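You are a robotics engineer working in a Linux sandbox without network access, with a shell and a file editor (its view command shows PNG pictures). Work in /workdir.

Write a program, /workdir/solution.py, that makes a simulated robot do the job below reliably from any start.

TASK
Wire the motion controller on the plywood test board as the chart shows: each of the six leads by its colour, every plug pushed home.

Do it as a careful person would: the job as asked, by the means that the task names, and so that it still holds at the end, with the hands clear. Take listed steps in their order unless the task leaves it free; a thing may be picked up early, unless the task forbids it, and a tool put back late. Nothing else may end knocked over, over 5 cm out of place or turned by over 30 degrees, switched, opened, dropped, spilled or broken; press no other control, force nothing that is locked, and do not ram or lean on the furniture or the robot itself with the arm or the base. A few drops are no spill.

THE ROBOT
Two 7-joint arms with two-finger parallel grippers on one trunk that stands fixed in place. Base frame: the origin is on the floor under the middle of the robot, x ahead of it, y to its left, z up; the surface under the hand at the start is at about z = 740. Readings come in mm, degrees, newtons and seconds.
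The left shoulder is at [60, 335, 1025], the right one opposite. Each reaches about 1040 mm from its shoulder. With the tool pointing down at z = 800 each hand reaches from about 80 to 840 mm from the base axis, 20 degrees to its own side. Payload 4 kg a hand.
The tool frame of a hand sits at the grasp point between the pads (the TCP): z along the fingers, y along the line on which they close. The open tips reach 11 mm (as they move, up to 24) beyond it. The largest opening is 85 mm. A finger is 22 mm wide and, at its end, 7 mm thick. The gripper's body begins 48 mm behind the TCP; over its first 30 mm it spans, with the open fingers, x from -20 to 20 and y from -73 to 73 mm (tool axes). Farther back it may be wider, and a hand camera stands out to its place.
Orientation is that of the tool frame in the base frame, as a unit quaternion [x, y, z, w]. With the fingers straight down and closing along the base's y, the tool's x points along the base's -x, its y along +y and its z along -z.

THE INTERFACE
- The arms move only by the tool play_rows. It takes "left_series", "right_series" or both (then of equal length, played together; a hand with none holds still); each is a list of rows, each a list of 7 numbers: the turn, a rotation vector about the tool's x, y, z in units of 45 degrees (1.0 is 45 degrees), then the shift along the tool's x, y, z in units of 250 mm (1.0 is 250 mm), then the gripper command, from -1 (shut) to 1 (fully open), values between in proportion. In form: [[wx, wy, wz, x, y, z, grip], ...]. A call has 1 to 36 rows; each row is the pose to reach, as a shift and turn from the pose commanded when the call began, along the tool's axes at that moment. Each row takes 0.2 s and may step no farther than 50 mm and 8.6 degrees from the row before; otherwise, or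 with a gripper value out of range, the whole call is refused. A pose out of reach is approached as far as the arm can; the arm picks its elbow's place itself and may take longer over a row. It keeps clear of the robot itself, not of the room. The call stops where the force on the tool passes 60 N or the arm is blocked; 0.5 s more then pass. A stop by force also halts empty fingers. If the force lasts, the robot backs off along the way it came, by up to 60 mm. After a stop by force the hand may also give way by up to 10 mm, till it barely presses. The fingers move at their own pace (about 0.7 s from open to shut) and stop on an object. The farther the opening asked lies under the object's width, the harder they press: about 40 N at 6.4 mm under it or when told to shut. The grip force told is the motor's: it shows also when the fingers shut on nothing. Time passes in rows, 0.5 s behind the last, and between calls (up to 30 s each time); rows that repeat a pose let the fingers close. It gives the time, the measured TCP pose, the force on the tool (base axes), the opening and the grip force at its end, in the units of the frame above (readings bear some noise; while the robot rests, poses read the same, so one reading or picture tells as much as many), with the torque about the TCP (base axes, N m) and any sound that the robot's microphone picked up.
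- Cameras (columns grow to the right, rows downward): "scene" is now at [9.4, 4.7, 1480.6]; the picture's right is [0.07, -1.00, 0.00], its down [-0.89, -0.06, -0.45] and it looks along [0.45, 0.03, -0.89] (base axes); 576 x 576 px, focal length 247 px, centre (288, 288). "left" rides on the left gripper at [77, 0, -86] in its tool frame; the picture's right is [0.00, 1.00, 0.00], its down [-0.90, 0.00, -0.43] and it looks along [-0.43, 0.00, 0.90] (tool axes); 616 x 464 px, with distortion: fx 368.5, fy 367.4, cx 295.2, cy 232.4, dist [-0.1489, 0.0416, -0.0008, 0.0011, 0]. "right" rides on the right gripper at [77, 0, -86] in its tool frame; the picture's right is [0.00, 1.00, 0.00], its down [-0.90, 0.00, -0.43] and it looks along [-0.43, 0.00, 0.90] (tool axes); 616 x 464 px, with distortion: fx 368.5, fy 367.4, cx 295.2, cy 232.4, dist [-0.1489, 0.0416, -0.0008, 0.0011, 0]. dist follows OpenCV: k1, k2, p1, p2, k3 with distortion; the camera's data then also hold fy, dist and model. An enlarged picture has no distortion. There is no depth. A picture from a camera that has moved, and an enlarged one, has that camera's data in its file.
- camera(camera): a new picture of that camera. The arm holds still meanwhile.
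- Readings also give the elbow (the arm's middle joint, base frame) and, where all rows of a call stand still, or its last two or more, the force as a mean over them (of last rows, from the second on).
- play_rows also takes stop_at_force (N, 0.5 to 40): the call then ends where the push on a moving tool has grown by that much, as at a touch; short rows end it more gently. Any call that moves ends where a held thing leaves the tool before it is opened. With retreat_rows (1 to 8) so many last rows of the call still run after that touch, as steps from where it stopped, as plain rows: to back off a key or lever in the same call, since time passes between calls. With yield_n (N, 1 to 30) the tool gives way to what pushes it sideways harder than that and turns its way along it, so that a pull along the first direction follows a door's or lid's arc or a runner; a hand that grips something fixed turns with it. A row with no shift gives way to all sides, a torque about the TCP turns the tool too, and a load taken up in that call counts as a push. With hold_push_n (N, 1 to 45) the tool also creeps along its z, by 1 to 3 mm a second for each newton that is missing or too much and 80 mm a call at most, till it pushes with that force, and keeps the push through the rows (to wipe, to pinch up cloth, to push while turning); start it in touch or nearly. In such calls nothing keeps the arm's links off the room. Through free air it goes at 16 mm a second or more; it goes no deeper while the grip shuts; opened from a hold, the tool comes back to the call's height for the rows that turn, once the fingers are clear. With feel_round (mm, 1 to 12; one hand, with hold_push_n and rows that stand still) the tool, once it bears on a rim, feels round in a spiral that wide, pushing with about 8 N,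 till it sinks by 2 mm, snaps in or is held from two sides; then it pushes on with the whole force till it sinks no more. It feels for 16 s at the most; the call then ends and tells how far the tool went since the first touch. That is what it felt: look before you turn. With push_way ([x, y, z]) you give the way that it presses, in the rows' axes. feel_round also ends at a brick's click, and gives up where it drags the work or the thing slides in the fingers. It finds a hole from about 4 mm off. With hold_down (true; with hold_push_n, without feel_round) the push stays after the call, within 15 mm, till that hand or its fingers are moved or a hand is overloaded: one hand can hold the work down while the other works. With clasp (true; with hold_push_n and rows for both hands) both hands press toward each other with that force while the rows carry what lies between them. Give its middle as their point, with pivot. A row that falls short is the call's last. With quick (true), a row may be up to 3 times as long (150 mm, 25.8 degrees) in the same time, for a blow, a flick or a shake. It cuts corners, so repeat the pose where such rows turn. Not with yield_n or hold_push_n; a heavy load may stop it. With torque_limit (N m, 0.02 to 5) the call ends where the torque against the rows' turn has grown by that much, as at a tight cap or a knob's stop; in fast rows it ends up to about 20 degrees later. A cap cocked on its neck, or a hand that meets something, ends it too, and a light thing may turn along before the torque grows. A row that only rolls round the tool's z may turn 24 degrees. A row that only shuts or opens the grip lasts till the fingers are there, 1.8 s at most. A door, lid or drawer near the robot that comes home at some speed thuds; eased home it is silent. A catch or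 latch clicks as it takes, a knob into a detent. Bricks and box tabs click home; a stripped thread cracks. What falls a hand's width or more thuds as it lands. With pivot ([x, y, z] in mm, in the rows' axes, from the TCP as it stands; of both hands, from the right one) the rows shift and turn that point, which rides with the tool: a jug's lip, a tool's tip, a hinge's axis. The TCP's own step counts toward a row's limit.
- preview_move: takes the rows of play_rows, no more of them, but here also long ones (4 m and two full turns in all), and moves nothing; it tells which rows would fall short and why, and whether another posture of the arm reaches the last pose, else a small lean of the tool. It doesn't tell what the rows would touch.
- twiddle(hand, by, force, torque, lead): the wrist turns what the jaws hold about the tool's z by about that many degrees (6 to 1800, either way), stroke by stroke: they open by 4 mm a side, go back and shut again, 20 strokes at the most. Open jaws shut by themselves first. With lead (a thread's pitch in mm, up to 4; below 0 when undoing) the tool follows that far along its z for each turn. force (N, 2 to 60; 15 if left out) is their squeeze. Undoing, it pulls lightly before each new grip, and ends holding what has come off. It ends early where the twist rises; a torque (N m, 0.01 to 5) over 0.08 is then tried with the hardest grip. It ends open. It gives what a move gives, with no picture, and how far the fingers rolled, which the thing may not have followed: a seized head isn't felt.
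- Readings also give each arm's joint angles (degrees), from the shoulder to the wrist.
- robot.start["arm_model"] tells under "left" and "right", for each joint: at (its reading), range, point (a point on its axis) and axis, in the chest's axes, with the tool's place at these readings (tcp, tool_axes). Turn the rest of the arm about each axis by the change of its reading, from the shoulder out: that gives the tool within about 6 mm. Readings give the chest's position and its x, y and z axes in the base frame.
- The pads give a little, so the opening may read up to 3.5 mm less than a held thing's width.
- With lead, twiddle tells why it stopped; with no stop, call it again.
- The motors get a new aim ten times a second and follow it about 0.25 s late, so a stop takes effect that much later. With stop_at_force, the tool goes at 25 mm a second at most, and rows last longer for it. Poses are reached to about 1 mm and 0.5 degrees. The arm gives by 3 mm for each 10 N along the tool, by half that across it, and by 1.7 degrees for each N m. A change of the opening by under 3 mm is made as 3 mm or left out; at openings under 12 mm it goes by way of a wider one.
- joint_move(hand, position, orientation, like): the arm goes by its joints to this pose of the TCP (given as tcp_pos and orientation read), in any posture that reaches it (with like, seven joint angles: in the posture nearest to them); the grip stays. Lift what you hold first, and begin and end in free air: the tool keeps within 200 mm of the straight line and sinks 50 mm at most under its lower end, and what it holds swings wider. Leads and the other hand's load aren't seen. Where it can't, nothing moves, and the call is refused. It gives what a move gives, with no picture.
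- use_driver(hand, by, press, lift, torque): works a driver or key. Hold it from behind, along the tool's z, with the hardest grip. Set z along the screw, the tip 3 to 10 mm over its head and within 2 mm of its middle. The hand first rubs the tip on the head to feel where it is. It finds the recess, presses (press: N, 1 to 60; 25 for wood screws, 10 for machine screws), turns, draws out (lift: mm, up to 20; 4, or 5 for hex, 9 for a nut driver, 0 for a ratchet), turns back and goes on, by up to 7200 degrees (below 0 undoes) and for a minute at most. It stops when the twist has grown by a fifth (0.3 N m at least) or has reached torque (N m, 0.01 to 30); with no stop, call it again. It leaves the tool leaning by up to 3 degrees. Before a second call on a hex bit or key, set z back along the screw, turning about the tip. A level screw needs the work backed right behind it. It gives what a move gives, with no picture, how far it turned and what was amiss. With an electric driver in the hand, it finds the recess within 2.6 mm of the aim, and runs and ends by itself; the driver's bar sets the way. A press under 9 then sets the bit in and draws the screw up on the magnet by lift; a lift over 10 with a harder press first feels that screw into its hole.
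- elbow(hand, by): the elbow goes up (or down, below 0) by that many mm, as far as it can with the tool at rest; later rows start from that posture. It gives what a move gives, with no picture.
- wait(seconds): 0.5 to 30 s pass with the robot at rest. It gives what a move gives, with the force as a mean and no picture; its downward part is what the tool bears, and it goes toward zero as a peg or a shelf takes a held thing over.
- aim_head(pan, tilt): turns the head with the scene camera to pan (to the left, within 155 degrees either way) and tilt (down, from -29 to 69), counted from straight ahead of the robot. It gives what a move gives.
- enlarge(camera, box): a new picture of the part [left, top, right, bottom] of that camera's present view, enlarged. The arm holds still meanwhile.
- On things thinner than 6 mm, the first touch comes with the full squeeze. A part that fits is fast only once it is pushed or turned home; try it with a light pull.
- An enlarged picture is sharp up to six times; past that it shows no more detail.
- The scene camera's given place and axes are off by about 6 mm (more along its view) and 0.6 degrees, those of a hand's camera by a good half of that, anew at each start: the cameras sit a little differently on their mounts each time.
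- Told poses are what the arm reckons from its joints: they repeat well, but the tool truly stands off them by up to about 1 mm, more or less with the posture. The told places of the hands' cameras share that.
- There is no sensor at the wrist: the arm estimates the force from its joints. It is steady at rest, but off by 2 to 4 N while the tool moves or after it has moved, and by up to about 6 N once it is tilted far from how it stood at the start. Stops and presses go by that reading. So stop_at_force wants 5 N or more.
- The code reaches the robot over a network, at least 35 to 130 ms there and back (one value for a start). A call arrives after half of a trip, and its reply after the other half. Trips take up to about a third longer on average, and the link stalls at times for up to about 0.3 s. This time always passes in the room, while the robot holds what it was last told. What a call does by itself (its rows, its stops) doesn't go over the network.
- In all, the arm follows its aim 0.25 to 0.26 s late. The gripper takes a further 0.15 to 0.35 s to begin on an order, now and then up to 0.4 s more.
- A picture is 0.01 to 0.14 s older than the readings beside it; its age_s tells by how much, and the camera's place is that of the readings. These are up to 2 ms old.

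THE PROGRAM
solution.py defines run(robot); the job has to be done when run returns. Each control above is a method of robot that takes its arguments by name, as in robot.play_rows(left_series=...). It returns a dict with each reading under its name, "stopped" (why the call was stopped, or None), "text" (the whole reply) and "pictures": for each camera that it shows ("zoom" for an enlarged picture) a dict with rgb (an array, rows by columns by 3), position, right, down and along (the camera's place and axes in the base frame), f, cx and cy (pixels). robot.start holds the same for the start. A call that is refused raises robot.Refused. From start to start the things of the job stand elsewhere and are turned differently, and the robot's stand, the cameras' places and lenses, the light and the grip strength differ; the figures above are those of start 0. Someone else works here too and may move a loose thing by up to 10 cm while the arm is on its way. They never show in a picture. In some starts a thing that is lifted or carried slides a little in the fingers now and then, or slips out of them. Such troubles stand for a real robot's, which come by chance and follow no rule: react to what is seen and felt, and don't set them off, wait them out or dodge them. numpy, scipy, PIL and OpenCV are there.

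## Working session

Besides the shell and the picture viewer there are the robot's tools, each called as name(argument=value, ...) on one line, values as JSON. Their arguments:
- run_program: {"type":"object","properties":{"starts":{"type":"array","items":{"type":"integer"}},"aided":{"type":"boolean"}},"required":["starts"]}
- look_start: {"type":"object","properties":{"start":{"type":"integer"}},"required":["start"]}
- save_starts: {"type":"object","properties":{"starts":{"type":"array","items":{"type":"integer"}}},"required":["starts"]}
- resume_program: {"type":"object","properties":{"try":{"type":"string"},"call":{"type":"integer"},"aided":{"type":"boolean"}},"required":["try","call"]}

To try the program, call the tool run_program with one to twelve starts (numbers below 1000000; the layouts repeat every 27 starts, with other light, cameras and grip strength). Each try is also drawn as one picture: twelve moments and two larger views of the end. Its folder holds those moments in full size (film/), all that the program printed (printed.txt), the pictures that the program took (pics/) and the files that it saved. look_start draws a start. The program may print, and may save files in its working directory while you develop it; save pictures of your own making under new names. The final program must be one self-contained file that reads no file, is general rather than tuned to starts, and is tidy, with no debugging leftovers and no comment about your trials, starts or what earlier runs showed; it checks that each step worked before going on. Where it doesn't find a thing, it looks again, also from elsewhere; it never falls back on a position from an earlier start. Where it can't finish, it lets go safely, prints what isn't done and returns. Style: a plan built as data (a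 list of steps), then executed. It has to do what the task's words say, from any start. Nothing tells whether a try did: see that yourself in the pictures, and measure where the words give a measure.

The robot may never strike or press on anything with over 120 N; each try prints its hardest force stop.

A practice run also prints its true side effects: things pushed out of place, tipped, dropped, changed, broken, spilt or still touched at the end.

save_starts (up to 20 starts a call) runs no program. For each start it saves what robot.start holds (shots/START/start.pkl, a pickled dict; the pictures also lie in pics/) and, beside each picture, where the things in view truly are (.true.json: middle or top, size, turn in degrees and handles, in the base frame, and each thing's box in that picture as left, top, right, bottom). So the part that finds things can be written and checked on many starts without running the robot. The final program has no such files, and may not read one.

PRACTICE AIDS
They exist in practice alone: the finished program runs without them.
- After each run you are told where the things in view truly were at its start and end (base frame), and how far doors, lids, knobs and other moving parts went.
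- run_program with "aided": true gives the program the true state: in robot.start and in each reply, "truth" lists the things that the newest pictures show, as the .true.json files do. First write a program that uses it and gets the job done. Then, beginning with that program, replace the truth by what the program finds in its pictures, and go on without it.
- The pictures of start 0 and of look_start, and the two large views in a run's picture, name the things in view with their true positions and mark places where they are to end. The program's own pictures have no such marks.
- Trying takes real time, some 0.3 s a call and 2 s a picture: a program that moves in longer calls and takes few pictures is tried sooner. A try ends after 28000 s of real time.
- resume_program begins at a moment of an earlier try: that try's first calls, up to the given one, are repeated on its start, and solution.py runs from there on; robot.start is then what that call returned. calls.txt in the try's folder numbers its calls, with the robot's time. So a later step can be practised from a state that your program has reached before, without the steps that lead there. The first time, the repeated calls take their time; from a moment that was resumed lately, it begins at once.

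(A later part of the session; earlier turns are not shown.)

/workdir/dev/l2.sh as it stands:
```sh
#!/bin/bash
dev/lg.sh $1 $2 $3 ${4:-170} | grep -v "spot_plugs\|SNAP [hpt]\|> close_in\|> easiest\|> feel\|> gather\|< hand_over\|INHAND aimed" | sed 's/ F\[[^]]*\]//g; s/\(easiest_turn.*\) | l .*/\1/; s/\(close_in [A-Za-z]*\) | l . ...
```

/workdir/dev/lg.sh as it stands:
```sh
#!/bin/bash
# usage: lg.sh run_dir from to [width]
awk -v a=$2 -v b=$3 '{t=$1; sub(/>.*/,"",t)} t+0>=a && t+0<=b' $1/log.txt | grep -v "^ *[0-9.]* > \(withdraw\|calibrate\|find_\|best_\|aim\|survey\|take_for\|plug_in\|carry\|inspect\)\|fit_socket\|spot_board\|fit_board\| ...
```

```bash
cd /workdir && sed -n 1,380p src/e_job.py
```

```text
# ---------------------------------------------------------------- the job

TABLE_Z = 740.0             # about; the survey of the board tells it more closely
PUSH = 20.0
HANGING_HEIGHT = 50.0       # of a hanging plug's front over the table
CARRYING_HEIGHT = 230.0     # of a held plug's front over the table
SHOWING_TILT = 22.0         # of a held plug, so that its cord falls on the side of the other hand
LEAD_LENGTH = 355.0         # from the grasp on one plug to the front of the other, as it hangs
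TRAVEL_HEIGHT = 260.0       # over the table: clear of the leads that are plugged in
FINGER_THICKNESS = 7.8
PARKS = {'left': np.array([480.0, 420.0, 1060.0]), 'right': np.array([480.0, -290.0, 1060.0])}

# While the device's plug goes in, the other is held so far from it, and no lower than this, that the cord stays off the hands.
TRAILING, TRAILING_HEIGHT = np.array([-173.0, -100.0, 0.0]), 170.0

# The least and the most tilt of a hanging plug that a hand follows: close over the table, and high up.
LOW_TILTS, HIGH_TILTS = ((-15, -18, 0), (28, 2, 0)), ((-60, -55, 0), (60, 2, 0))
TRUNK_FRONT = 130.0         # which a wrist has to stay ahead of


@dataclass
class Hold:
    """What a hand holds, and how the other end of the lead hangs from it."""
    axes: np.ndarray            # of the tool while it shows the hanging plug
    drop: np.ndarray            # from the TCP to the hanging plug's front
    length: float = LEAD_LENGTH
    unbending: float = 0.0      # by which the tool leans outward to bend back the kink that the grasp makes
    lean: float = LEAN          # of the tool against the plug
    fit: bool = False           # for pushing
    in_socket: bool = False


def pushing_hold(arm, side, lean):
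    """The hold of a hand that has a plug in the grasp for pushing, with its camera toward a side."""
    axes = turn(np.cross(arm.outward, UP) * SHOWING_TILT) @ leaning(side, lean)
    return Hold(axes, axes @ GRASPED_FRONT - 60 * arm.outward - 283 * UP, lean=lean, fit=True)


# A way to take a lying plug: by its body or by its cord so far behind; with a drag, to get it clear of its neighbours first.
Grasp = namedtuple('Grasp', 'merit place cord opening behind drag', defaults=(30.0, 0.0, 0.0))


class Job:
    """The steps of the job.  Each does only what is still missing, so that it can be taken again."""

    def __init__(self, robot):
        self.cell = Cell(robot)
        self.arms = self.cell.arms
        self.board = None
        self.seated = set()             # the sockets that have their plugs
        self.checked = set()            # of these, the ones seen so since a lead was last handled
        self.visited = []               # the places of the lying plugs to which a hand has gone
        self.tried = []                 # the grasps for which the fingers have gone down

    # ---- places

    @property
    def table_z(self):
        return self.board.place[2] - BOARD_HEIGHT

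    @property
    def station(self):
        """The bare spot of the table, in front of the board, over which leads are hung."""
        return self.board.place - 150 * AHEAD - BOARD_HEIGHT * UP

    def socket(self, name):
        return Pose(self.board.place + self.board.axes @ SOCKETS[name], self.board.axes)

    def is_wired(self, lead):
        return {lead.controller, lead.device} <= self.seated

    def socket_for(self, arm, lead):
        return lead.device if arm is self.cell.left else lead.controller

    def kind_for(self, arm, lead):
        """The plug's kind with its x toward the side to which the arm leans."""
        kind = lead.kind
        return kind._replace(width=kind.height, height=kind.width) if arm is self.cell.left else kind

    def over_table(self, place, height):
        return np.array([place[0], place[1], self.table_z + height])

    def on_bare_table(self, points):
        offset = points[..., :2] - self.board.place[:2]
        return ~np.all(np.abs(offset - BOARD_MIDDLE) < BOARD_HALF_SIZE, axis=-1)

    # ---- ways

    def rise(self, arm, height=TRAVEL_HEIGHT):
        if arm.place[2] < self.table_z + height - 1:
            place = self.over_table(arm.place, height)
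            arm.move(place, arm.within_reach(place, arm.axes))

    def travel(self, arm, place, axes):
        """Take an empty hand up, over and down to a pose."""
        self.rise(arm)
        above = self.over_table(place, max(TRAVEL_HEIGHT, place[2] - self.table_z))
        arm.go(above, arm.within_reach(above, axes), 45)
        if above[2] > place[2]:
            arm.move(place, axes)

    def back_out(self, arm):
        """Open a hand and draw it back along its fingers."""
        arm.held = None
        if arm.opening < 30:
            arm.grip(30)
        if arm.place[2] < self.table_z + 150:
            arm.move(arm.place - 120 * arm.axes[:, 2], step=20)

    def withdraw(self, arm):
        """Take a hand empty out of the other's way and out of the head's view."""
        park = PARKS[arm.hand]
        if arm.is_at(park, leaning(LEFT), 5, 3):
            return
        if self.board:
            with suppress(Setback):
                self.back_out(arm)
                self.rise(arm)
                arm.go(park, leaning(LEFT), 45)
        arm.swing_to(park, leaning(LEFT))

    def park(self):
        for arm in self.arms:
            self.withdraw(arm)

    # ---- getting to know the place

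    def find_board(self):
        self.park()
        for pan, tilt in ((4, 52), (30, 52), (-25, 52), (4, 66)):
            self.cell.call('aim_head', pan=pan, tilt=tilt)
            picture = self.cell.overview = self.cell.look('scene')
            picture.table_colour = picture.colour_at((np.array([400, 50, TABLE_Z]) + grid((60, 4), (250, 4), (0, 1)))[None])
            self.cell.table_colour['scene'] = picture.table_colour
            board, sureness = spot_board(picture, TABLE_Z)
            if sureness > 0.55:
                self.board = board
                return
        raise Setback('the board is not to be seen')

    def calibrate(self, hand):
        """Learn the table's colour in a hand's camera, and from the fingertips where that camera truly sits."""
        arm = getattr(self.cell, hand)
        for offset in (0, 50, -50):
            self.travel(arm, self.station + offset * LEFT + 90 * UP, leaning(LEFT))
            arm.grip(30)
            arm.camera_shift, tool = np.zeros(3), Pose(*arm.measured)
            picture = arm.look(tool.place + 18 * tool.axes[:, 2], 45)
            between = tool.place + (grid((12, 2), (6, 2), (0, 1)) + [0, 0, 20]) @ tool.axes.T
            picture.table_colour = self.cell.table_colour[hand] = picture.colour_at(between[None])
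            seen, support = fit_fingers(picture, tool, arm.width)
            if support > 0.6:
                arm.camera_shift = (tool.place - seen.place) @ tool.axes
                break
        else:
            raise Setback(f'the {hand} camera does not show the fingertips')
        self.travel(arm, PARKS[hand], leaning(LEFT))

    def survey(self):
        """Fix the board's pose from the holes of its sockets."""
        arm = self.cell.right
        arm.grip(OPEN)
        for offset in ((-70, 0, 130), (-80, 25, 160), (-60, -25, 150)):
            self.travel(arm, self.board.place + offset, leaning(arm.side, LEAN))
            board, support = fit_board([arm.look()], self.board)
            if support > 0.7:
                self.board = board
                return
        raise Setback('the sockets are not where the board should have them')

    # ---- picking a lead off the table

    def find_lead(self, lead):
        """Where the head's camera sees the plugs of a lead."""
        self.park()
        looks = [(20, 260), (20, -260), (-200, 0), (-150, 400), (-150, -400), (250, 400), (250, -400)]
        for offset in looks:
            picture = self.cell.look('scene', self.over_table(self.board.place + [*offset, 0], 0), 520)
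            plugs = spot_plugs(picture, lead, self.table_z, self.on_bare_table)
            if plugs and plugs[0][0] > 0.7:
                return [plug for _, plug in plugs]
        raise Setback(f'the {lead.colour} lead is not to be seen')

    def picking_axes(self, arm, place, cord):
        """The tool nearly upright, its camera over the nose, and leant away from the chart if that is near."""
        lean = np.interp(place[0] - self.board.place[0], [110, 170], [0, 8])
        return arm.within_reach(place, turn(LEFT * -lean) @ leaning(-cord))

    def grasps(self, picture, lead, plug):
        """The ways to take a lying plug, with their merits."""
        like = picture.likeness(lead.colour)
        free = picture.likeness('table') - like
        plug, _ = fit_outline([(picture, like)], plug_outline(lead.kind), plug, [5, 0.3, 5, 3, 10, 0.1], (3, 2, 1.5, 1))
        across, cord = level(plug.axes[:, 0]), -level(plug.axes[:, 2])

        def strip(place, offsets, reach):
            return place + offsets[:, None] * across + np.arange(-reach, reach + 0.1)[:, None, None] * cord

        def blocked(place, side, near, far):
            points = strip(place, side * np.arange(near, far, 0.7), FINGER_HALF_WIDTH + 1)
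            return 1 - (picture.sample(free, points) * picture.shows(points) > 0.3).mean()

        for behind, half, height, merit in ((0, lead.kind.width / 2, 6, 1.0), (40, 2, 2, 0.5), (60, 2, 2, 0.4)):
            place = self.over_table(centre_of(plug) + behind * cord, height)
            if behind:
                offsets = np.arange(-8, 8.1, 0.5)
                profile = picture.sample(like, strip(place, offsets, 6)).mean(0)
                profile = np.convolve(profile, np.ones(7) / 7, 'same') - np.abs(offsets) / 50
                if profile.max() < 0.4:
                    continue
                place = place + offsets[profile.argmax()] * across
            (room, gap), (other_room, other_gap) = (
                max((gap / 60 - 4 * blocked(place, side, half + 3, half + gap + FINGER_THICKNESS + 2), gap)
                    for gap in (2.5, 4, 7)) for side in (1, -1))
            yield Grasp(merit + room + other_room, place + (gap - other_gap) / 2 * across, cord,
                        2 * half + gap + other_gap, behind)
        for side in (1, -1):
            place = self.over_table(centre_of(plug), 6)
            yield Grasp(0.8 - 2 * blocked(place, side, 10, 40), place + 3 * side * across, cord, SHUT, drag=22 * side)

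    def best_grasp(self, arm, lead, last):
        """The best grasp that the hand's camera shows round about the last one."""
        def allowed(points):
            return ((np.linalg.norm((points - last.place)[..., :2], axis=-1) < 160) & self.on_bare_table(points)
                    & (picture.project(points)[..., 1] < fingers))

        def merit(grasp):
            repeats = sum(np.linalg.norm(grasp.place - tried.place) < 10 and bool(grasp.drag) == bool(tried.drag)
                          for tried in self.tried)
            far = max(0.0, grasp.place[0] - self.board.place[0] - 100) / 400
            return grasp.merit - 0.7 * repeats - far + 0.1 * (np.linalg.norm(grasp.place - last.place) < 10)

        picture = arm.look()
        fingers = picture.project(arm.place + arm.axes @ [FINGER_HALF_WIDTH + 1, 0, FINGER_TIP])[1]
        grasps = [grasp._replace(merit=grasp.merit + min(0.0, score - 0.7))
                  for score, plug in spot_plugs(picture, lead, self.table_z, allowed)
                  for grasp in self.grasps(picture, lead, plug)]
        if not grasps:
            raise Setback(f'the {lead.colour} lead is no longer where it was seen')
        return max(grasps, key=merit)

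    def hover(self, arm, lead, grasp):
        """Bring the hand's camera over the best grasp near a given one, and tell which that is."""
        arm.opening = 30
        for _ in range(4):
            place = self.over_table(grasp.place + (25 - grasp.behind) * grasp.cord, 110)
            axes = self.picking_axes(arm, place, grasp.cord)
            if np.linalg.norm(place - arm.place) > 150:
                self.travel(arm, place, axes)
            else:
                arm.go(place, axes, 40)
            last, grasp = grasp, self.best_grasp(arm, lead, grasp)
            if np.linalg.norm(grasp.place - last.place) < 50 and grasp.cord @ last.cord > 0.8:
                break
        self.tried.append(grasp)
        return grasp

    def feel_down(self, arm, grasp):
        """Lower the fingers for a grasp; tells how high over the table their tips come to rest."""
        axes = self.picking_axes(arm, grasp.place, grasp.cord)
        low = self.over_table(grasp.place, abs(axes[2, 1]) * (grasp.opening / 2 + FINGER_THICKNESS)) - FINGER_TIP * axes[:, 2]
        arm.opening = grasp.opening
        arm.move(low + 28 * UP, axes)
        arm.move(low + (-4 if grasp.behind else 2.5) * UP, step=4, stop_at_force=7)
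        return arm.place[2] - low[2]

    def pick_up(self, lead):
        """Take one end of a lead off the table and lift it till the other end hangs."""
        if any(arm.held for arm in self.arms):
            return
        plug = min(self.find_lead(lead), key=lambda plug: (
            sum(np.linalg.norm(plug.place - place) < 20 for place in self.visited), plug.place[0]))
        self.visited.append(plug.place)
        arm = self.cell.left if plug.place[1] > self.board.place[1] else self.cell.right
        grasp = Grasp(0, centre_of(plug), -level(plug.axes[:, 2]))
        for _ in range(4):
            grasp = self.hover(arm, lead, grasp)
            height = self.feel_down(arm, grasp)
            if grasp.drag and height > 8:
                way = np.cross(grasp.cord, UP) * grasp.drag
                self.press(arm, [(arm.place + share * way, arm.axes) for share in np.linspace(0, 1, 10)], 6)
            elif not grasp.drag and height < lead.kind.height - 3 and self.pinch(arm, lead, grasp):
                self.lift(arm)
                return
            arm.move(arm.place + 40 * UP, step=10)
        raise Setback(f'the fingers do not get round the {lead.colour} lead')

    def pinch(self, arm, lead, grasp):
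        """Shut the fingers for a grasp; tells whether they hold what they should, and else opens them again."""
        if grasp.behind:
            arm.move(arm.place + UP)
        arm.grip(SHUT)
        least, most = (1.5, 6) if grasp.behind else (lead.kind.width - 2, 1.42 * lead.kind.height)
        if least < arm.width < most:
            length = LEAD_LENGTH - grasp.behind
            arm.held = Hold(leaning(arm.outward), -65 * arm.outward - length * UP, length, unbending=30)
        else:
            arm.grip(max(grasp.opening, arm.width + 4))
        return bool(arm.held)

    def lift(self, arm):
        """Lift what a hand holds till the lead hangs clear, and bring it round the board's corner."""
        self.rise(arm, (HANGING_HEIGHT + 25 if self.on_bare_table(arm.place) else CARRYING_HEIGHT) - arm.held.drop[2])
        if arm.place[0] > self.station[0] + 60:
            corner = np.array([self.station[0], arm.place[1], arm.place[2]])
            arm.move(corner, arm.within_reach(corner, leaning(arm.axes[:, 0])), 25)

    # ---- getting both plugs into the grasp for pushing

    def showing_pose(self, holder, front, yaw=None):
        """The holder's pose at which the other plug of its lead hangs at a place; with a yaw, upright and so turned."""
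        axes, drop = holder.held.axes, holder.held.drop
        if yaw is not None:
            axes, drop = turn(UP * yaw) @ leaning(axes[:, 0]), turn(UP * yaw) @ drop
        return front - drop, holder.within_reach(front - drop, axes)

    def taking_pose(self, plug, back=0.0, aside=0.0):
        """The tool's pose that has a plug in the grasp for pushing, or so far short of it and to the free side."""
        axes = plug.axes @ turn(LEFT * -LEAN)
        free = -np.sign(axes[:, 1] @ (AHEAD + LEFT)) * axes[:, 1]
        return plug.place - axes @ GRASPED_FRONT - back * axes[:, 2] + aside * free, axes

    def take_other_end(self, lead):
        """Let a hand that does not yet hold a plug fit for pushing take the hanging one."""
        holder = max(self.arms, key=lambda arm: (bool(arm.held and arm.held.fit), bool(arm.held)))
        taker = self.cell.other(holder)
        if taker.held and taker.held.fit:
            return
        if taker.held:
            self.hand_over(taker, holder)
        if holder.is_turned_away:
            self.turn_round(holder)
        if not (self.take_low(holder, taker, lead) or self.take_high(holder, taker, lead)):
            self.put_down(holder)
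            raise Setback(f'the {lead.colour} plug does not hang so that it can be taken')

    def take_for_pushing(self, arm, lead, side, lean=LEAN):
        """Shut the fingers on a plug; tells whether they have it by the right flanks, and else opens them again."""
        opening, across, other = arm.opening, self.kind_for(arm, lead).height, self.cell.other(arm)
        arm.grip(SHUT)
        if abs(arm.width - across) < 0.6 if lead.kind is BLOCK else across - 2.2 < arm.width < 19:
            arm.held = pushing_hold(arm, side, lean)
            if arm.is_turned_away and other.held:
                other.held.fit = False
        else:
            arm.grip(opening)
        return bool(arm.held)

    def turn_round(self, holder):
        """Turn a hand to its own side.  The wrist has to go the long way, so the lead must hang free meanwhile."""
        self.withdraw(self.cell.other(holder))
        for yaw in (0, 120, 240):
            holder.go(*self.showing_pose(holder, self.station + 1.5 * HANGING_HEIGHT * UP, yaw), 20)
        holder.held = pushing_hold(holder, holder.side, holder.held.lean)

    def hand_over(self, giver, holder):
        """Swing the lead end over end, so nearly straight that it catches on nothing, and let the giver's plug go."""
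        chord, hinge = unit(holder.place - giver.place), np.cross(holder.outward, UP)
        length, middle, unbending = giver.held.length, self.station + 240 * UP, hinge * giver.held.unbending
        for angle in (-45, 0, 45):
            half = turn(hinge * angle) @ holder.outward * (length - 40) / 2
            if unit(half)[2] > chord[2] - 0.2:
                self.cell.move({holder: (middle + half, holder.held.axes),
                                giver: (middle - half, turn(unbending * max(0, angle) / 60) @ giver.held.axes)})
                self.check_hold()
        place, axes = self.showing_pose(holder, self.station + HANGING_HEIGHT * UP)
        below = np.r_[self.station[:2], place[2] - length + 70] + 30 * giver.outward
        self.cell.move({holder: (place, axes), giver: (below, turn(unbending) @ giver.held.axes)})
        self.check_hold()
        giver.held = None
        giver.grip(50)
        giver.move(giver.place - 200 * giver.axes[:, 2], step=25)

    def look_when_still(self, arm, at, field):
        """An enlarged picture, taken once nothing in it moves any more."""
        for _ in range(10):
            self.cell.call('wait', seconds=5)
            before = arm.look(at, field)
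            self.cell.call('wait', seconds=0.5)
            picture = arm.look(at, field)
```

```bash
cd /workdir && sed -n 380,730p src/e_job.py; cat dev/debug.py
```

```text
            picture = arm.look(at, field)
            if not picture.differs_from(before):
                break
        self.check_hold()
        return picture

    def views(self, arm, lead, poses, at, field, settle=False):
        """Enlarged pictures of a place from several poses, each with the likeness of its pixels to a lead."""
        pictures = []
        for pose in poses:
            arm.move(*pose, step=30)
            pictures.append(self.look_when_still(arm, at, field) if settle and not pictures else arm.look(at, field))
        return [(picture, picture.likeness(lead.colour)) for picture in pictures]

    def show(self, holder, taker, lead, square, poses, field, yaw=None):
        """Hang the plug at a place and look for it from the taker's poses; gives its pose, or None."""
        holder.go(*self.showing_pose(holder, square.place, yaw), 20)
        place, axes = poses[0]
        taker.opening = OPEN
        if not taker.is_at(place, axes, 160, 75):
            self.travel(taker, self.over_table(place + 230 * taker.outward, 300), axes)
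        views = self.views(taker, lead, poses, centre_of(square), field, settle=True)
        plug, support = spot_hanging(views, self.kind_for(taker, lead), square, 0.4 * field)
        drop = plug.place - holder.place
        if support < 0.4 or not (self.on_bare_table(plug.place) and np.hypot(*drop[:2]) < 140 and 200 < -drop[2] < 400):
            return None
        holder.held.drop = drop @ turn(UP * (yaw or 0))
        return plug

    def look_closely(self, taker, lead, plug, poses):
        """A hanging plug's exact pose, once for each flank that the taker may have toward its camera."""
        plug, support = fit_plug(self.views(taker, lead, poses, centre_of(plug), 70), self.kind_for(taker, lead), plug)
        return flanks(plug)[::2 if lead.kind is BLOCK else 1] if support > 0.4 else []

    def can_take(self, taker, plug, back, aside=0.0):
        place, axes = self.taking_pose(plug, back, aside)
        return taker.chain.reaches(place, axes) and place[0] - WRIST_BACK * axes[0, 2] > TRUNK_FRONT

    def take_low(self, holder, taker, lead):
        """Take the plug close over the station, if it hangs about straight and square; tells whether it did."""
        def squarest(plugs):
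            plug = min(plugs, key=lambda plug: abs(roll_of(plug, taker.side)))
            roll = roll_of(plug, taker.side)
            grasped = rolled(plug, roll - np.clip(roll, -25, 25))
            if (not misfit(grasped, LOW_TILTS) and (abs(roll) < 30 or lead.kind is not BLOCK)
                    and self.can_take(taker, followed(grasped, LOW_TILTS), 50)):
                return grasped
            return None

        square = upright(self.station + HANGING_HEIGHT * UP, taker.side)
        for _ in range(3):
            plug = self.show(holder, taker, lead, square, [self.taking_pose(square, 110, aside) for aside in (0, 80)], 200)
            if plug is None or misfit(plug, np.multiply(LOW_TILTS, 2)):
                return False
            if np.abs(plug.place - square.place - 10 * UP).max() < 30:
                break
        else:
            return False
        if not (grasped := squarest(flanks(plug))):
            return False
        facing = followed(grasped, (0, 0))
        asides = 55 if self.can_take(taker, facing, 50, 55) else -55, 0
        plugs = self.look_closely(taker, lead, plug, [self.taking_pose(facing, 50, aside) for aside in asides])
        grasped = plugs and squarest(plugs)
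        return bool(grasped) and self.close_in(taker, lead, plugs[0], followed(grasped, LOW_TILTS), 50, taker.side)

    def take_high(self, holder, taker, lead):
        """Hang the plug high up, turn it till the taker can follow its tilt, and take it; tells whether it did."""
        front, yaw = self.over_table([min(self.station[0], 430), 120 * holder.outward[1]], 130), 0.0
        looks = [leaning(taker.outward + math.tan(math.radians(angle)) * AHEAD, 50) for angle in (-20, 12, 45)]
        poses = [(front - axes @ [25, 0, 175], axes) for axes in looks]
        self.withdraw(taker)
        for _ in range(5):
            plug = self.show(holder, taker, lead, upright(front, taker.outward), poses, 260, yaw)
            if plug is None:
                return False
            if plugs := self.look_closely(taker, lead, plug, poses[::-1]):
                plug, change = self.easiest_turn(holder, taker, plugs, front, yaw)
                grasped = followed(plug, HIGH_TILTS)
                if (not change and np.linalg.norm(plug.place - front) < 40 and self.can_take(taker, grasped, 80)
                        and self.close_in(taker, lead, plug, grasped, 80, taker.outward)):
                    taker.move(taker.place + 90 * taker.outward + 80 * UP, leaning(taker.outward, LEAN), 20)
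                    holder.move(axes=self.showing_pose(holder, front, 0.0)[1])
                    self.check_hold()
                    return True
                yaw += change
            taker.move(taker.place - 80 * taker.axes[:, 2], step=25)
        return False

    def easiest_turn(self, holder, taker, plugs, front, yaw):
        """Of a hanging plug's poses, the easiest to take, and by how much the holder has to turn it first."""
        choices = []
        for plug in plugs:
            place, axes = self.taking_pose(followed(plug, HIGH_TILTS))
            exact = wrapped(bearing(taker.outward) - bearing(-axes[:, 2]))
            for change in (0,) if abs(exact) < 14 else (exact, exact - 9, exact + 9):
                poses, strain = holder.route(*self.showing_pose(holder, front, yaw + change), 20)
                taking = Pose(front + turn(UP * change) @ (place - plug.place), turn(UP * change) @ axes)
                cost = (10 * misfit(plug, HIGH_TILTS) + max(0.0, -tilt_of(plug)[1] - 25) + strain / 50
                        + crowding(poses[-1:], taking) + 10 * bool(change) + abs(change - exact) / 5)
                choices.append((cost, plug, change))
        return min(choices, key=lambda choice: choice[0])[1:]

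    def close_in(self, taker, lead, plug, grasped, back, side):
        """Set the open fingers round a plug, and shut them if it is seen between them; tells whether they hold it."""
        taker.move(*self.taking_pose(grasped, back), step=15)
        outline, shift = plug_outline(self.kind_for(taker, lead)), np.zeros(3)
        for _ in range(2):
            taker.move(*self.taking_pose(Pose(grasped.place + shift, grasped.axes)), step=15)
            picture = taker.look(centre_of(plug), 70)
            last, shift = shift, shift_to_edges(picture, outline(picture, plug))
            if np.linalg.norm(shift - last) < 2.5:
                nose = plug.axes[:, 2] @ taker.axes
                return self.take_for_pushing(taker, lead, side, math.degrees(math.atan2(nose[0], nose[2])))
            if np.linalg.norm(shift) > 7:
                break
        return False

    # ---- plugging in

    def pushing_pose(self, arm, lead, front):
        """The tool's pose that has its plug upright and square to the socket, with its front at a place."""
        yaw = 30 if arm is self.cell.left and lead.kind is not BLOCK else 0       # keeps the camera off the motors
        axes = leaning(turn(UP * yaw) @ self.board.axes @ arm.side, arm.held.lean if arm.held else LEAN)
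        return front - axes @ GRASPED_FRONT, axes

    def carry_to(self, lead, fronts):
        self.cell.move({arm: self.pushing_pose(arm, lead, front) for arm, front in fronts.items()}, 30)
        self.check_hold()

    def carry_both(self, lead, front):
        """Bring the front of the device's plug to a place, with the other plug trailing."""
        trailing = self.over_table(front + TRAILING, max(front[2] - self.table_z, TRAILING_HEIGHT))
        self.carry_to(lead, {self.cell.left: front, self.cell.right: trailing})

    def carry_to_station(self, lead):
        """Bring both plugs to one height, with the cord kept stretched away from the grippers' backs."""
        left, right = self.arms
        slope, middle = unit(left.front - right.front)[2], self.station + [20, 0, 200]
        if abs(slope) > 0.5:
            for angle, span in ((math.copysign(45, slope), 265), (0, 250)):
                half = turn(AHEAD * angle) @ LEFT * span / 2
                self.carry_to(lead, {left: middle + half, right: middle - half})
        self.carry_both(lead, self.station + [90, 50, CARRYING_HEIGHT])

    def carry_to_device(self, lead):
        socket = self.socket(lead.device).place
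        self.carry_both(lead, self.over_table(socket, CARRYING_HEIGHT))
        self.carry_both(lead, socket + (lead.kind.nose + 45) * UP)

    def carry_to_controller(self, lead):
        """Take the left hand away, and bring the other plug round the front, where no cords stand."""
        self.withdraw(self.cell.left)
        self.carry_to(lead, {self.cell.right: self.socket(lead.controller).place + [-65, 0, lead.kind.nose + 45]})

    def aim(self, arm, lead, shift):
        """Set a plug's nose just over its socket, and shift it along the pads.

        The socket is fixed by two pictures from different heights.  Where cords hide it from all sides, the survey serves.
        """
        socket, pictures = self.socket(self.socket_for(arm, lead)), []
        for count, (aside, height) in enumerate(((0, 45), (0, 16), (15, 30), (-15, 30))):
            if pictures and count >= 2:
                break
            self.carry_to(lead, {arm: socket.place + (lead.kind.nose + height) * UP + aside * arm.axes[:, 1]})
            picture = arm.look(socket.place, 50)
            seen, support = fit_socket([*pictures, picture], socket, lead.kind.hole)
            if support > 0.62 and np.linalg.norm(seen.place - socket.place) < 6:
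                socket, pictures = seen, [*pictures, picture]
        front = socket.place + (lead.kind.nose + 4) * UP + shift * level(arm.axes[:, 0])
        arm.held.in_socket = True
        touched = arm.move(*self.pushing_pose(arm, lead, front), step=2, stop_at_force=8)['stopped']
        self.check_hold()
        if touched:
            arm.held.fit = False
            raise Setback(f'the plug has slid out too far in the {arm.hand} hand')
        return socket

    def press(self, arm, poses, force, **options):
        """Play poses while pressing straight down, and return what the robot tells of it."""
        reply = self.cell.play({arm: poses}, hold_push_n=force, push_way=(arm.axes.T @ -UP).tolist(), **options)
        arm.take_measured_pose()
        return reply['text']

    def push_home(self, arm, lead, socket):
        """Feel a plug into its socket and push it, rocking it if it binds; tells whether it has snapped home."""
        told = self.press(arm, [(arm.place, arm.axes)] * 3, PUSH, feel_round=5)
        for rock in (7, 13):
            off = arm.front - socket.place
            if 'snap' in told or off[2] > lead.kind.nose - 2.5 or np.linalg.norm(off[:2]) > 12:
                break
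            angles = np.interp(np.arange(35), [1, 8, 10, 24, 26, 33], [0, rock, rock, -rock, -rock, 0])
            rocking = [(arm.place, arm.axes @ turn(LEFT * angle)) for angle in angles]
            told = self.press(arm, rocking, PUSH, pivot=GRASPED_FRONT.tolist())
            told += self.press(arm, [(arm.place, arm.axes)] * 8, 2)
        return 'snap' in told

    def plug_in(self, lead, hand):
        """Push a plug home and let it go.  Its place along the pads is the least sure, so the search runs that way."""
        arm = getattr(self.cell, hand)
        for shift in (0, 4.5, -4.5):
            socket = self.aim(arm, lead, shift)
            if self.push_home(arm, lead, socket):
                self.seated.add(self.socket_for(arm, lead))
                self.back_out(arm)
                return
            self.unplug(arm)
        arm.held.fit = False
        raise Setback(f'the {lead.colour} plug does not go into {self.socket_for(arm, lead)}')

    def unplug(self, arm):
        arm.move(arm.place + 40 * UP, step=5)
        arm.held.in_socket = False

    def inspect(self, lead):
        """Look whether a lead's plugs are still in their sockets."""
        arm, names = self.cell.right, sorted({lead.controller, lead.device} & self.seated - self.checked)
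        if not names:
            return
        between = np.mean([self.socket(name).place for name in names], axis=0)
        place, axes = np.array([self.board.place[0] - 85, between[1], self.table_z + 175]), leaning(arm.side, LEAN)
        arm.opening = OPEN
        if abs(arm.place[0] - place[0]) < 30 and arm.is_at(place, axes, 300, 10):
            arm.move(place, axes)
        else:
            self.travel(arm, place, axes)
        for name in names:
            socket = self.socket(name)
            if is_empty(arm.look(socket.place + 10 * UP, 70), socket, lead):
                self.seated.remove(name)
            self.checked.add(name)
        if not self.seated.issuperset(names):
            raise Setback(f'the {lead.colour} lead has come out again')

    # ---- setbacks

    def check_hold(self):
        """Notice whatever has left the fingers, or has slid so far that they hold only its sleeve."""
        news = []
        for arm in self.arms:
            if arm.held and arm.width < 1.2:
                arm.held = None
                news.append(f'the lead has slipped from the {arm.hand} hand')
            elif arm.held and arm.held.fit and arm.width < 10:
                arm.held.fit = False
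                news.append(f'the plug has slid in the {arm.hand} hand')
        if news:
            raise Setback(' and '.join(news))

    def gather(self, lead):
        """Undo what an earlier attempt has left: empty hands go away, and the lead comes back to the station."""
        self.checked.clear()
        with suppress(Setback):
            self.check_hold()
        for arm in self.arms:
            if not arm.held:
                self.withdraw(arm)
            elif arm.held.in_socket:
                self.unplug(arm)
        for arm in self.arms:
            if self.socket_for(arm, lead) in self.seated:
                self.take_out(arm, lead)
        holders = [arm for arm in self.arms if arm.held]
        if len(holders) == 1:
            self.lift(holders[0])
        elif holders and self.cell.left.place[0] > self.station[0] + 120:
            self.cell.move({arm: (self.over_table(arm.place, CARRYING_HEIGHT + 30), arm.axes) for arm in holders}, 30)
            self.carry_to_station(lead)

    def take_out(self, arm, lead):
        """Take a plug out of its socket again."""
        name, other = self.socket_for(arm, lead), self.cell.other(arm)
        front = self.socket(name).place
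        if other.held:
            self.carry_to(lead, {other: self.over_table(other.place - 65 * AHEAD, TRAILING_HEIGHT)})
            self.carry_to(lead, {other: self.over_table(front + TRAILING, TRAILING_HEIGHT)})
        place, axes = self.pushing_pose(arm, lead, front)
        arm.opening = 30
        self.travel(arm, place - 100 * axes[:, 2], axes)
        arm.move(place, axes, step=5, stop_at_force=10)
        self.seated.remove(name)
        if not self.take_for_pushing(arm, lead, arm.side):
            raise Setback(f'the fingers find no plug in {name}')
        self.unplug(arm)

    def put_down(self, holder):
        """Lay a lead that hangs from one hand stretched out on the bare table, the cord trailing behind the gripper's back."""
        self.withdraw(self.cell.other(holder))
        self.lift(holder)
        line, yaw = self.station - 30 * AHEAD, bearing(LEFT) - bearing(holder.held.axes[:, 0])
        holder.go(*self.showing_pose(holder, line - 150 * LEFT + HANGING_HEIGHT * UP, yaw), 25)
        holder.move(line + 190 * LEFT + 45 * UP, turn(AHEAD * 30) @ leaning(LEFT), 20)
        self.withdraw(holder)

    def give_up(self, lead):
        """Leave a lead on the table and the hands empty."""
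        with suppress(Setback):
            self.gather(lead)
        holders = sorted((arm for arm in self.arms if arm.held), key=lambda arm: arm.place[2])
        if holders:
            self.put_down(holders[-1])


# ---------------------------------------------------------------- the plan

# The steps of a stage are taken in their order; after a setback, the stage is taken again from its first step.
Stage = namedtuple('Stage', 'name lead steps')
ATTEMPTS = 4

SETTING_UP = Stage('finding the board', None, [('find_board',), ('calibrate', 'left'), ('calibrate', 'right'), ('survey',)])
WIRING = [Stage(f'the {lead.colour} lead from {lead.controller} to {lead.device}', lead,
                [('gather', lead), ('pick_up', lead), *[('take_other_end', lead)] * 3,
                 ('carry_to_station', lead), ('carry_to_device', lead), ('plug_in', lead, 'left'),
                 ('carry_to_controller', lead), ('plug_in', lead, 'right'), ('inspect', lead)]) for lead in CHART]
CHECKING = Stage('checking the leads', None, [('inspect', lead) for lead in reversed(CHART)])
CLEARING = Stage('clearing the hands', None, [('park',)])

# A lead that resists is put down and begun afresh at once; what is still missing after that has two more rounds.
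PLAN = [SETTING_UP, *[stage for stage in WIRING for _ in range(2)], CHECKING, *WIRING, CHECKING, *WIRING, CLEARING]


def carry_out(job, stage):
    """Take the steps of a stage, as often as it needs; tells whether they were done."""
    for _ in range(ATTEMPTS):
        if stage.lead and job.is_wired(stage.lead):
            return True
        try:
            for step, *arguments in stage.steps:
                getattr(job, step)(*arguments)
            return True
        except Setback as setback:
            print(f'Setback with {stage.name}: {setback}.')
    return False


def run(robot):
    job = Job(robot)
    for stage in PLAN:
        if not carry_out(job, stage):
            if stage is SETTING_UP:
                break
            if stage.lead:
                carry_out(job, stage._replace(steps=[('give_up', stage.lead)]))
    for stage in WIRING:
        if not job.is_wired(stage.lead):
            print(f'Not done: {stage.name}.')


# ======== development wrapper
import sys, pickle, time, traceback, functools
DEBUG_PICTURES = True
MAX_SETBACKS = 12
DROPS = 3
HIGH_EVERY = 0
LOOK_AT_EMPTY = False
np.set_printoptions(precision=1, suppress=True, linewidth=220)
LOG = open('log.txt', 'w'); CTX = {'n': 0, 'job': None, 'tag': '', 'truth': []}
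def log(*a):
    j = CTX['job']; print('%6.1f' % (j.cell.readings['time_s'] if j else 0), *a, file=LOG); LOG.flush()
def short(v):
    if isinstance(v, Arm): return v.hand
    if isinstance(v, Lead): return v.colour
    if isinstance(v, Pose): return f'<{v.place} z{np.round(v.axes[:,2]*57.3,0)} x{np.round(v.axes[:,0]*57.3,0)}>'
    if isinstance(v, Picture): return f'pic{getattr(v,"n","")}'
    if isinstance(v, Grasp): return f'Grasp({v.merit:.2f} {v.place} {v.opening} {v.behind} {v.drag})'
    if isinstance(v, PlugKind): return f'K{v.width}'
    if isinstance(v, (list, tuple)): return '[' + ' '.join(short(x) for x in v[:4]) + ']'
    if isinstance(v, float): return '%.2f' % v
    if callable(v): return ''
    return str(v).replace('\n', '')
_look = Cell.look
def look(self, camera, at=None, field=None, shift=np.zeros(3)):
    p = _look(self, camera, at, field, shift); CTX['n'] += 1; p.n = CTX['n']
    d = dict(p.__dict__); d['rgb'] = np.round(d['rgb']).astype('u1'); d['tag'] = CTX['tag']; d['truth'] = CTX['truth']
    if camera != 'scene':
        a = getattr(self, camera); d['tool'] = a.measured; d['width'] = a.width
    pickle.dump(d, open(f'p{p.n:03d}_{camera}.pkl', 'wb'))
    return p
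Cell.look = look
_call = Cell.call
def call(self, tool, **k):
    r = _call(self, tool, **k)
    t = r.get('truth')
    if t: CTX['truth'] = t['things'] if isinstance(t, dict) else t
    extra = [l[:150] for l in r['text'].split('\n') if l and not l.startswith(('left', 'right', 'chest', 'head', 'time', 'stops so far'))]
    if tool == 'joint_move' and not CTX['tag'].startswith(('find_', 'withdraw')): log('      ! joint_move', k['hand'], np.array(k['position']))
    if extra or 'hold_push_n' in k: log('      !', tool, {a: b for a, b in k.items() if 'series' not in a and a != 'push_way'}, extra)
    return r
Cell.call = call
def truth_of(colour):
    return [(np.array(t['centre']), t.get('yaw'), t.get('tilt')) for t in CTX['truth'] if t['name'] == colour + ' plug']
def traced(f, show_args=True):
    @functools.wraps(f)
    def g(*a, **k):
        r = f(*a, **k)
        if f.__name__ in ('fit_plug', 'spot_hanging'):
            if f.__name__ == 'fit_plug' and sys._getframe(1).f_code.co_name == 'spot_hanging': return r
            ns = [v[0].n for v in a[0]]; tilt, yaw = tilt_and_yaw(r[0].axes)
            log('   ', f.__name__, ns, 'q %.2f' % r[1], 'd', r[0].place - a[2].place, 'tilt', tilt[:2], '%.0f' % np.linalg.norm(tilt), 'yaw %.0f' % yaw,
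                *[f'ERR {r[0].place - 10.7 * r[0].axes[:, 2] - c} yaw {y} tilt {t}' for c, y, t in truth_of(CTX['colour']) if c[2] < 900])
            pickle.dump(dict(pics=ns, colour=CTX['colour'], kind=tuple(a[1]), expected=tuple(a[2]), args=a[3:], result=tuple(r[0]), q=r[1]), open(f'f{ns[-1]:03d}_plug.pkl', 'wb'))
        elif f.__name__ == 'fit_socket':
            log('    fit_socket', short(a[0]), r[0].place, 'd', r[0].place - a[1].place, 'q %.2f' % r[1])
            pickle.dump(dict(pics=[p.n for p in a[0]], expected=tuple(a[1]), hole=a[2], result=tuple(r[0]), q=r[1]), open(f'f{a[0][-1].n:03d}_socket.pkl', 'wb'))
        else: log('   ', f.__name__, short(a[0]), '->', short(r))
        return r
    return g
for _n in ('fit_plug', 'spot_hanging', 'fit_socket', 'spot_plugs', 'fit_board', 'spot_board', 'nose_is_broad'):
    if _n in globals(): globals()[_n] = traced(globals()[_n])
def state(job):
    return ' '.join(f'| {x.hand[0]} {np.round(x.measured[0]).astype(int)} w{x.width} F{np.round(x.reading("ft_force")).astype(int)} q{np.round(x.reading("joint angles")).astype(int)}'.replace('  ', ' ').replace('  ', ' ').replace('[ ', '[') for x in job.arms)
def step_traced(name):
    f = getattr(Job, name)
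    def g(self, *a, **k):
        CTX['job'] = self; CTX['tag'] = name + ' ' + ' '.join(short(x) for x in a if isinstance(x, (Arm, Lead, str)))
        CTX['colour'] = ([x.colour for x in a if isinstance(x, Lead)] or [CTX.get('colour')])[0]
        log('>', CTX['tag'], *[short(x) for x in a if isinstance(x, Grasp) and name == 'feel_down'])
        try: r = f(self, *a, **k)
        except Setback as e:
            if not hasattr(e, 'told'): e.told = 1; log('  SETBACK in', name, e, state(self))
            raise
        if name in DETAIL:
            log('  <', name, short(r), state(self))
        return r
    setattr(Job, name, g)
DETAIL = ('easiest_turn', 'close_in', 'feel_down', 'pick_up', 'take_for_pushing', 'hand_over', 'plug_in')
def in_hand(job, arm, colour, why):
    place, axes = arm.measured; P = Pose(arm.front, axes @ turn(LEFT * arm.held.lean))
    p = arm.look(P.place - 6 * P.axes[:, 2], 60)
    for c, yaw, tilt in truth_of(colour):
        if np.linalg.norm(c - place) < 60:
            log('    INHAND', why, arm.hand, colour, f'pic{p.n}', 'w', arm.width, 'true centre off (plug axes)', (c - (P.place - 10.7 * P.axes[:, 2])) @ P.axes, 'lean %.0f' % arm.held.lean, 'yaw', yaw, 'tilt', tilt)
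def snapshot(job, why, field=620):
    CTX['tag'] = why
    p = job.cell.look('scene', job.board.place + [-20, 0, 60], field); log('    SNAP', why, f'pic{p.n}')
def after(name, hook):
    f = getattr(Job, name)
    @functools.wraps(f)
    def g(self, *a, **k):
        r = f(self, *a, **k); hook(self, *a); return r
    setattr(Job, name, g)
if DEBUG_PICTURES:
    after('take_for_pushing', lambda j, arm, lead, *a: arm.held and in_hand(j, arm, lead.colour, 'taken'))
    after('aim', lambda j, arm, lead, *a: in_hand(j, arm, lead.colour, 'aimed'))
    after('hand_over', lambda j, *a: snapshot(j, 'handed'))
    after('turn_round', lambda j, *a: snapshot(j, 'turned', 800))
    after('park', lambda j: j.board and j.seated and snapshot(j, 'parked', 400))
for _n in [n for n in vars(Job) if callable(vars(Job)[n]) and n in DETAIL + ('find_board', 'calibrate', 'survey', 'find_lead', 'best_grasp', 'carry_to_station', 'carry_to_controller', 'take_out', 'unplug', 'gather', 'inspect', 'give_up', 'take_low', 'take_high', 'easiest_turn', 'close_in', 'aim', 'put_down', 'withdraw', 'turn_round')]:
    step_traced(_n)
_differs = Picture.differs_from
def differs(self, other):
    change = cv2.GaussianBlur(self.rgb - other.rgb * (self.rgb.mean() / other.rgb.mean()), (0, 0), 1.5)
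    log('    moved px', np.count_nonzero(np.abs(change).max(2) > 12), f'pic{self.n}'); return _differs(self, other)
Picture.differs_from = differs
_play = Cell.play
def play(self, series, **k):
    r = _play(self, series, **k)
    held = [a for a in series if a.held and not a.held.in_socket and a.opening == SHUT and a.place[2] > 830]
    if DROPS and held and not k and not r['stopped']:
        if 'rng' not in CTX:
            CTX['rng'] = np.random.default_rng(int(abs(sum(self.robot.start['left_tcp_pos'])) * 10) + SEED); CTX['plays'] = 0
            CTX['drops'] = set(CTX['rng'].integers(1, 130, DROPS).tolist())
        CTX['plays'] += 1
        if CTX['plays'] in CTX['drops']:
            a = held[CTX['rng'].integers(len(held))]; log('  TEST DROP', a.hand, np.round(a.place))
            a.opening = 22; _play(self, {a: [(a.place, a.axes)] * 4}); a.opening = SHUT; _play(self, {a: [(a.place, a.axes)] * 2})
            raise Setback('test drop')
    return r
SEED = 1
Cell.play = play
def look_at_empty(job):
    for lead in CHART:
        job.seated = {lead.controller, lead.device}
        with suppress(Setback): Job_inspect(job, lead)
    job.seated = set()
Job_inspect = Job.inspect.__closure__[0].cell_contents
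if LOOK_AT_EMPTY: after('survey', look_at_empty)
_take_low = Job.take_low
def take_low(self, holder, taker, lead):
    CTX['takes'] = CTX.get('takes', 0) + 1
    if HIGH_EVERY and (CTX['takes'] + int(abs(sum(self.cell.robot.start['left_tcp_pos'])) * 10)) % HIGH_EVERY == 0: log('  TEST HIGH'); return False
    return _take_low(self, holder, taker, lead)
Job.take_low = take_low
class Abort(Exception): pass
_print = print
def print(*a, **k):
    _print(*a, **k)
    if str(a[0]).startswith('Setback with') and 'file' not in k:
        CTX['setbacks'] = CTX.get('setbacks', 0) + 1
        if DEBUG_PICTURES: snapshot(CTX['job'], 'setback', 800)
        if CTX['setbacks'] > MAX_SETBACKS: raise Abort()
_run = run
def run(robot):
    if 'experiment' in globals(): experiment(robot)
    try: _run(robot)
    except Abort: print('ABORTED'); log('ABORTED')
    except Exception: log(traceback.format_exc()); print('CRASH', traceback.format_exc()[-300:])
    log('END')
```

```bash
cd /workdir && cat dev/y7.py dev/common.py dev/sp.py dev/sp2.py; ls dev shots; dev/l2.sh runs/023_start46 0 99999 170 | grep -n -i "setback\|find_lead\|spot_plugs" | head -60
```

```text
exec(open('/workdir/dev/v1.py').read())
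import re
src=open('src/d_things.py').read(); src=src[src.index('def spot_plugs'):src.index('def turned')].replace('score > 0.6','score > 0.3').replace('kept[:2]','kept[:4]'); exec(src)
ims=[]
for a in sys.argv[1:]:
    run,s,n=a.split(':'); n=int(n); d=f'runs/{run}_start{s}'
    log=open(d+'/log.txt').read(); B=np.array(re.search(r'fit_board.*?<\[(.*?)\]',log)[1].split(),float)
    p=load(glob.glob(d+f'/p{n:03d}*')[0]); before=log[:log.index(f'spot_plugs pic{n} ')]; col=re.findall(r'> pick_up (\w+)',before)[-1]
    lead=[l for l in CHART if l.colour==col][0]
    if hasattr(p,'tool'): al=lambda pts: (p.project(pts)[...,1] < p.project(p.tool[0]+p.tool[1]@[12,0,FINGER_TIP])[1])&(np.linalg.norm((pts-p.tool[0])[...,:2],axis=-1)<160)
    else: al=lambda pts: ~np.all(np.abs(pts[...,:2]-B[:2]-BOARD_MIDDLE)<BOARD_HALF_SIZE,axis=-1)
    im=np.ascontiguousarray(np.clip(p.rgb*1.4,0,255))
    for sc,q in spot_plugs(p,lead,B[2]-42,al):
        draw(p,plug_outline(lead.kind)(p,q),im); cv2.putText(im,'%.2f'%sc,tuple(int(v)+12 for v in p.project(q.place)),0,0.6,(255,255,0),2)
    ims+=[im,p.likeness(col)*255]
sheet(ims,4,'out/a.png',0.68)
import pickle,glob,json,sys,time,os
for f in sorted(glob.glob('/workdir/src/[a-f]_*.py')): exec(compile(open(f).read(),f,'exec'))
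np.set_printoptions(precision=2, suppress=True, linewidth=200)
def load(f):
    d=pickle.load(open(f,'rb')); p=Picture.__new__(Picture); p.__dict__.update(d); p.rgb=p.rgb.astype('f4'); return p
def truths(s): return json.load(open(f'/workdir/shots/{s%27}/pics/000_scene.true.json'))['things']
def sheet(ims,n,out,sc=1):
    ims=[cv2.resize(np.clip(i,0,255).astype('u1'),None,fx=sc,fy=sc,interpolation=cv2.INTER_AREA) for i in ims]
    ims=[i if i.ndim==3 else np.dstack([i]*3) for i in ims]
    H=max(i.shape[0] for i in ims);W=max(i.shape[1] for i in ims)
    ims=[cv2.copyMakeBorder(i,0,H-i.shape[0],0,W-i.shape[1],0) for i in ims]
    while len(ims)%n: ims.append(np.zeros_like(ims[0]))
    cv2.imwrite(out,np.vstack([np.hstack(ims[i:i+n]) for i in range(0,len(ims),n)])[...,::-1])
"""regression of spot_plugs on stored pictures: usage sp.py part parts"""
exec(open('/workdir/dev/common.py').read())
import re
src=open('src/d_things.py').read(); src=src[src.index('def spot_plugs'):src.index('def side_by')].replace('score > 0.6','score > 0.3').replace('trial[0] > 0.6','trial[0] > 0.3').replace('[:2]\n','[:4]\n')
V={'old':src,'new':open('/tmp/newspot.py').read()} 
F={}
for k,v in V.items(): g=dict(globals()); exec(v,g); F[k]=g['spot_plugs']
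jobs=[]
for d in sorted(glob.glob('runs/02[01]_*'))+sorted(glob.glob('runs/018_*')):
    log=open(d+'/log.txt').read(); B=np.array(re.search(r'fit_board.*?<\[(.*?)\]',log)[1].split(),float); seen={}
    for m in re.finditer(r'spot_plugs pic(\d+) ',log):
        before=log[:m.start()]; col=re.findall(r'> pick_up (\w+)',before)[-1]
        again=len(re.findall('< pick_up None',before[before.index('> pick_up '+col):]))>0
        if col!='black' and (again or int(m[1])%4==0): jobs.append((d,int(m[1]),col,B,again))
out=[]
for d,n,col,B,again in jobs[int(sys.argv[1])::int(sys.argv[2])]:
    p=load(glob.glob(d+f'/p{n:03d}*')[0]); lead=[l for l in CHART if l.colour==col][0]
    bare=lambda pts: ~np.all(np.abs(pts[...,:2]-B[:2]-BOARD_MIDDLE)<BOARD_HALF_SIZE,axis=-1)
    al=(lambda pts: bare(pts)&(p.project(pts)[...,1] < p.project(p.tool[0]+p.tool[1]@[12,0,FINGER_TIP])[1])&(np.linalg.norm((pts-p.tool[0])[...,:2],axis=-1)<160)) if hasattr(p,'tool') else bare
    T=[np.array(t['centre']) for t in p.truth if t['name']==col+' plug']
    for k,f in F.items():
        for sc,q in f(p,lead,B[2]-42,al):
            e=min([np.linalg.norm((centre_of(q)+2.3*q.axes[:,2]-t)[:2]) for t in T] or [-1])
            out.append((k,d,n,col,hasattr(p,'tool'),again,sc,e,centre_of(q),q.axes[:,2]))
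pickle.dump(out,open(f'/tmp/sp{sys.argv[1]}.pkl','wb')); print(len(jobs))
import pickle,numpy as np
R=pickle.load(open('/tmp/sp0.pkl','rb'))+pickle.load(open('/tmp/sp1.pkl','rb'))
for hand in (False,True):
  for k in ('old','new'):
    r=[x for x in R if x[0]==k and x[4]==hand]
    t=sorted([x for x in r if 0<=x[7]<(6 if hand else 14)],key=lambda x:x[6]); f=sorted([x for x in r if x[7]>=(6 if hand else 14)],key=lambda x:-x[6])
    print('hand' if hand else 'scene',k,len(t),'true: pct',np.round(np.percentile([x[6] for x in t],[0,5,25,50]),2),'err',np.round(np.percentile([x[7] for x in t],[50,95]),1))
    print('   low true',[(x[1][5:].replace('_start',':'),x[2],x[3][0],round(float(x[6]),2)) for x in t[:7]])
    print('   high false',[(x[1][5:].replace('_start',':'),x[2],x[3][0],round(float(x[6]),2),round(x[7])) for x in f[:9]])
dev:
am.py
ba.py
build.sh
ci.py
common.py
debug.py
e1.py
e2.py
e3.py
e4.py
e5.py
e6.py
e7.py
e8.py
e9.py
ed.py
exp1.py
fake.py
g1.py
g2.py
gp.py
h1.py
h2.py
hs.py
ie.py
ie2.py
ih.py
kin.py
l2.sh
lay.py
lg.sh
lib0.py
mont.py
nb.py
nb2.py
nb3.py
pk.py
r1.py
r2.py
sh.py
sheet.py
sim1.py
sim2.py
sl.py
sp.py
sp2.py
st.py
t1.py
t2.py
t3.py
t4.py
t5.py
util.py
v1.py
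v2.py
v3.py
v4.py
v5.py
v6.py
v7.py
v8.py
w1.py
x1.py
x2.py
x3.py
x4.py
x5.py
x6.py
y1.py
y2.py
y3.py
y4.py
y5.py
y6.py
y7.py
y8.py
z1.py

shots:
0
1
10
11
12
13
14
15
16
17
18
19
2
20
21
22
23
24
25
26
3
4
5
6
7
8
9
14: 150.2 SETBACK in carry_to_station the plug has slid in the right hand | l [426 78 1062] w12.0 q[35 1 16 114 -34 43 -119] | r [418 -122 873] w1.9 q[-
15: 150.2 SNAP setback pic23
27: 283.1 SETBACK in carry_to_controller test drop | l [480 420 1060] w30.0 q[-18 17 -7 84 2 79 -80] | r [482 -89 869] w0.0 q[-100 -38 -123 123 107 -11
28: 283.1 SNAP setback pic47
63: 648.0 SETBACK in find_lead the yellow lead is not to be seen | l [480 420 1060] w30.0 q[-18 17 -8 84 2 80 -80] | r [480 -289 1060] w85.2 q[11 16 
64: 648.0 SNAP setback pic111
66: 648.0 SETBACK in find_lead the yellow lead is not to be seen | l [480 420 1060] w30.0 q[-18 17 -8 84 2 80 -80] | r [480 -289 1060] w85.2 q[11 16 
67: 648.0 SNAP setback pic120
69: 648.0 SETBACK in find_lead the yellow lead is not to be seen | l [480 420 1060] w30.0 q[-18 17 -8 84 2 80 -80] | r [480 -289 1060] w85.2 q[11 16 
70: 648.0 SNAP setback pic129
72: 648.0 SETBACK in find_lead the yellow lead is not to be seen | l [480 420 1060] w30.0 q[-18 17 -8 84 2 80 -80] | r [480 -289 1060] w85.2 q[11 16 
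73: 648.0 SNAP setback pic138
76: 648.0 SETBACK in find_lead the yellow lead is not to be seen | l [480 420 1060] w30.0 q[-18 17 -8 84 2 80 -80] | r [480 -289 1060] w85.2 q[11 16 
77: 648.0 SNAP setback pic147
79: 648.0 SETBACK in find_lead the yellow lead is not to be seen | l [480 420 1060] w30.0 q[-18 17 -8 84 2 80 -80] | r [480 -289 1060] w85.2 q[11 16 
80: 648.0 SNAP setback pic156
82: 648.0 SETBACK in find_lead the yellow lead is not to be seen | l [480 420 1060] w30.0 q[-18 17 -8 84 2 80 -80] | r [480 -289 1060] w85.2 q[11 16 
83: 648.0 SNAP setback pic165
85: 648.0 SETBACK in find_lead the yellow lead is not to be seen | l [480 420 1060] w30.0 q[-18 17 -8 84 2 80 -80] | r [480 -289 1060] w85.2 q[11 16 
86: 648.0 SNAP setback pic174
135:1174.7 SETBACK in carry_to_station test drop | l [501 37 997] w13.9 q[18 26 5 94 -43 60 -81] | r [315 -78 996] w0.0 q[-78 -4 -144 125 44 46 84]
136:1174.7 SNAP setback pic264
145:1273.3 SETBACK in carry_to_controller test drop | l [480 419 1059] w30.0 q[-18 17 -8 84 3 80 -80] | r [483 77 866] w0.0 q[-102 -43 -145 98 13 24 114]
146:1273.3 SNAP setback pic279
197:1959.7 SETBACK in find_lead the yellow lead is not to be seen | l [480 420 1060] w30.0 q[-17 17 -7 84 2 79 -80] | r [480 -290 1061] w85.2 q[10 15 6 86
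198:1959.7 SNAP setback pic418
```

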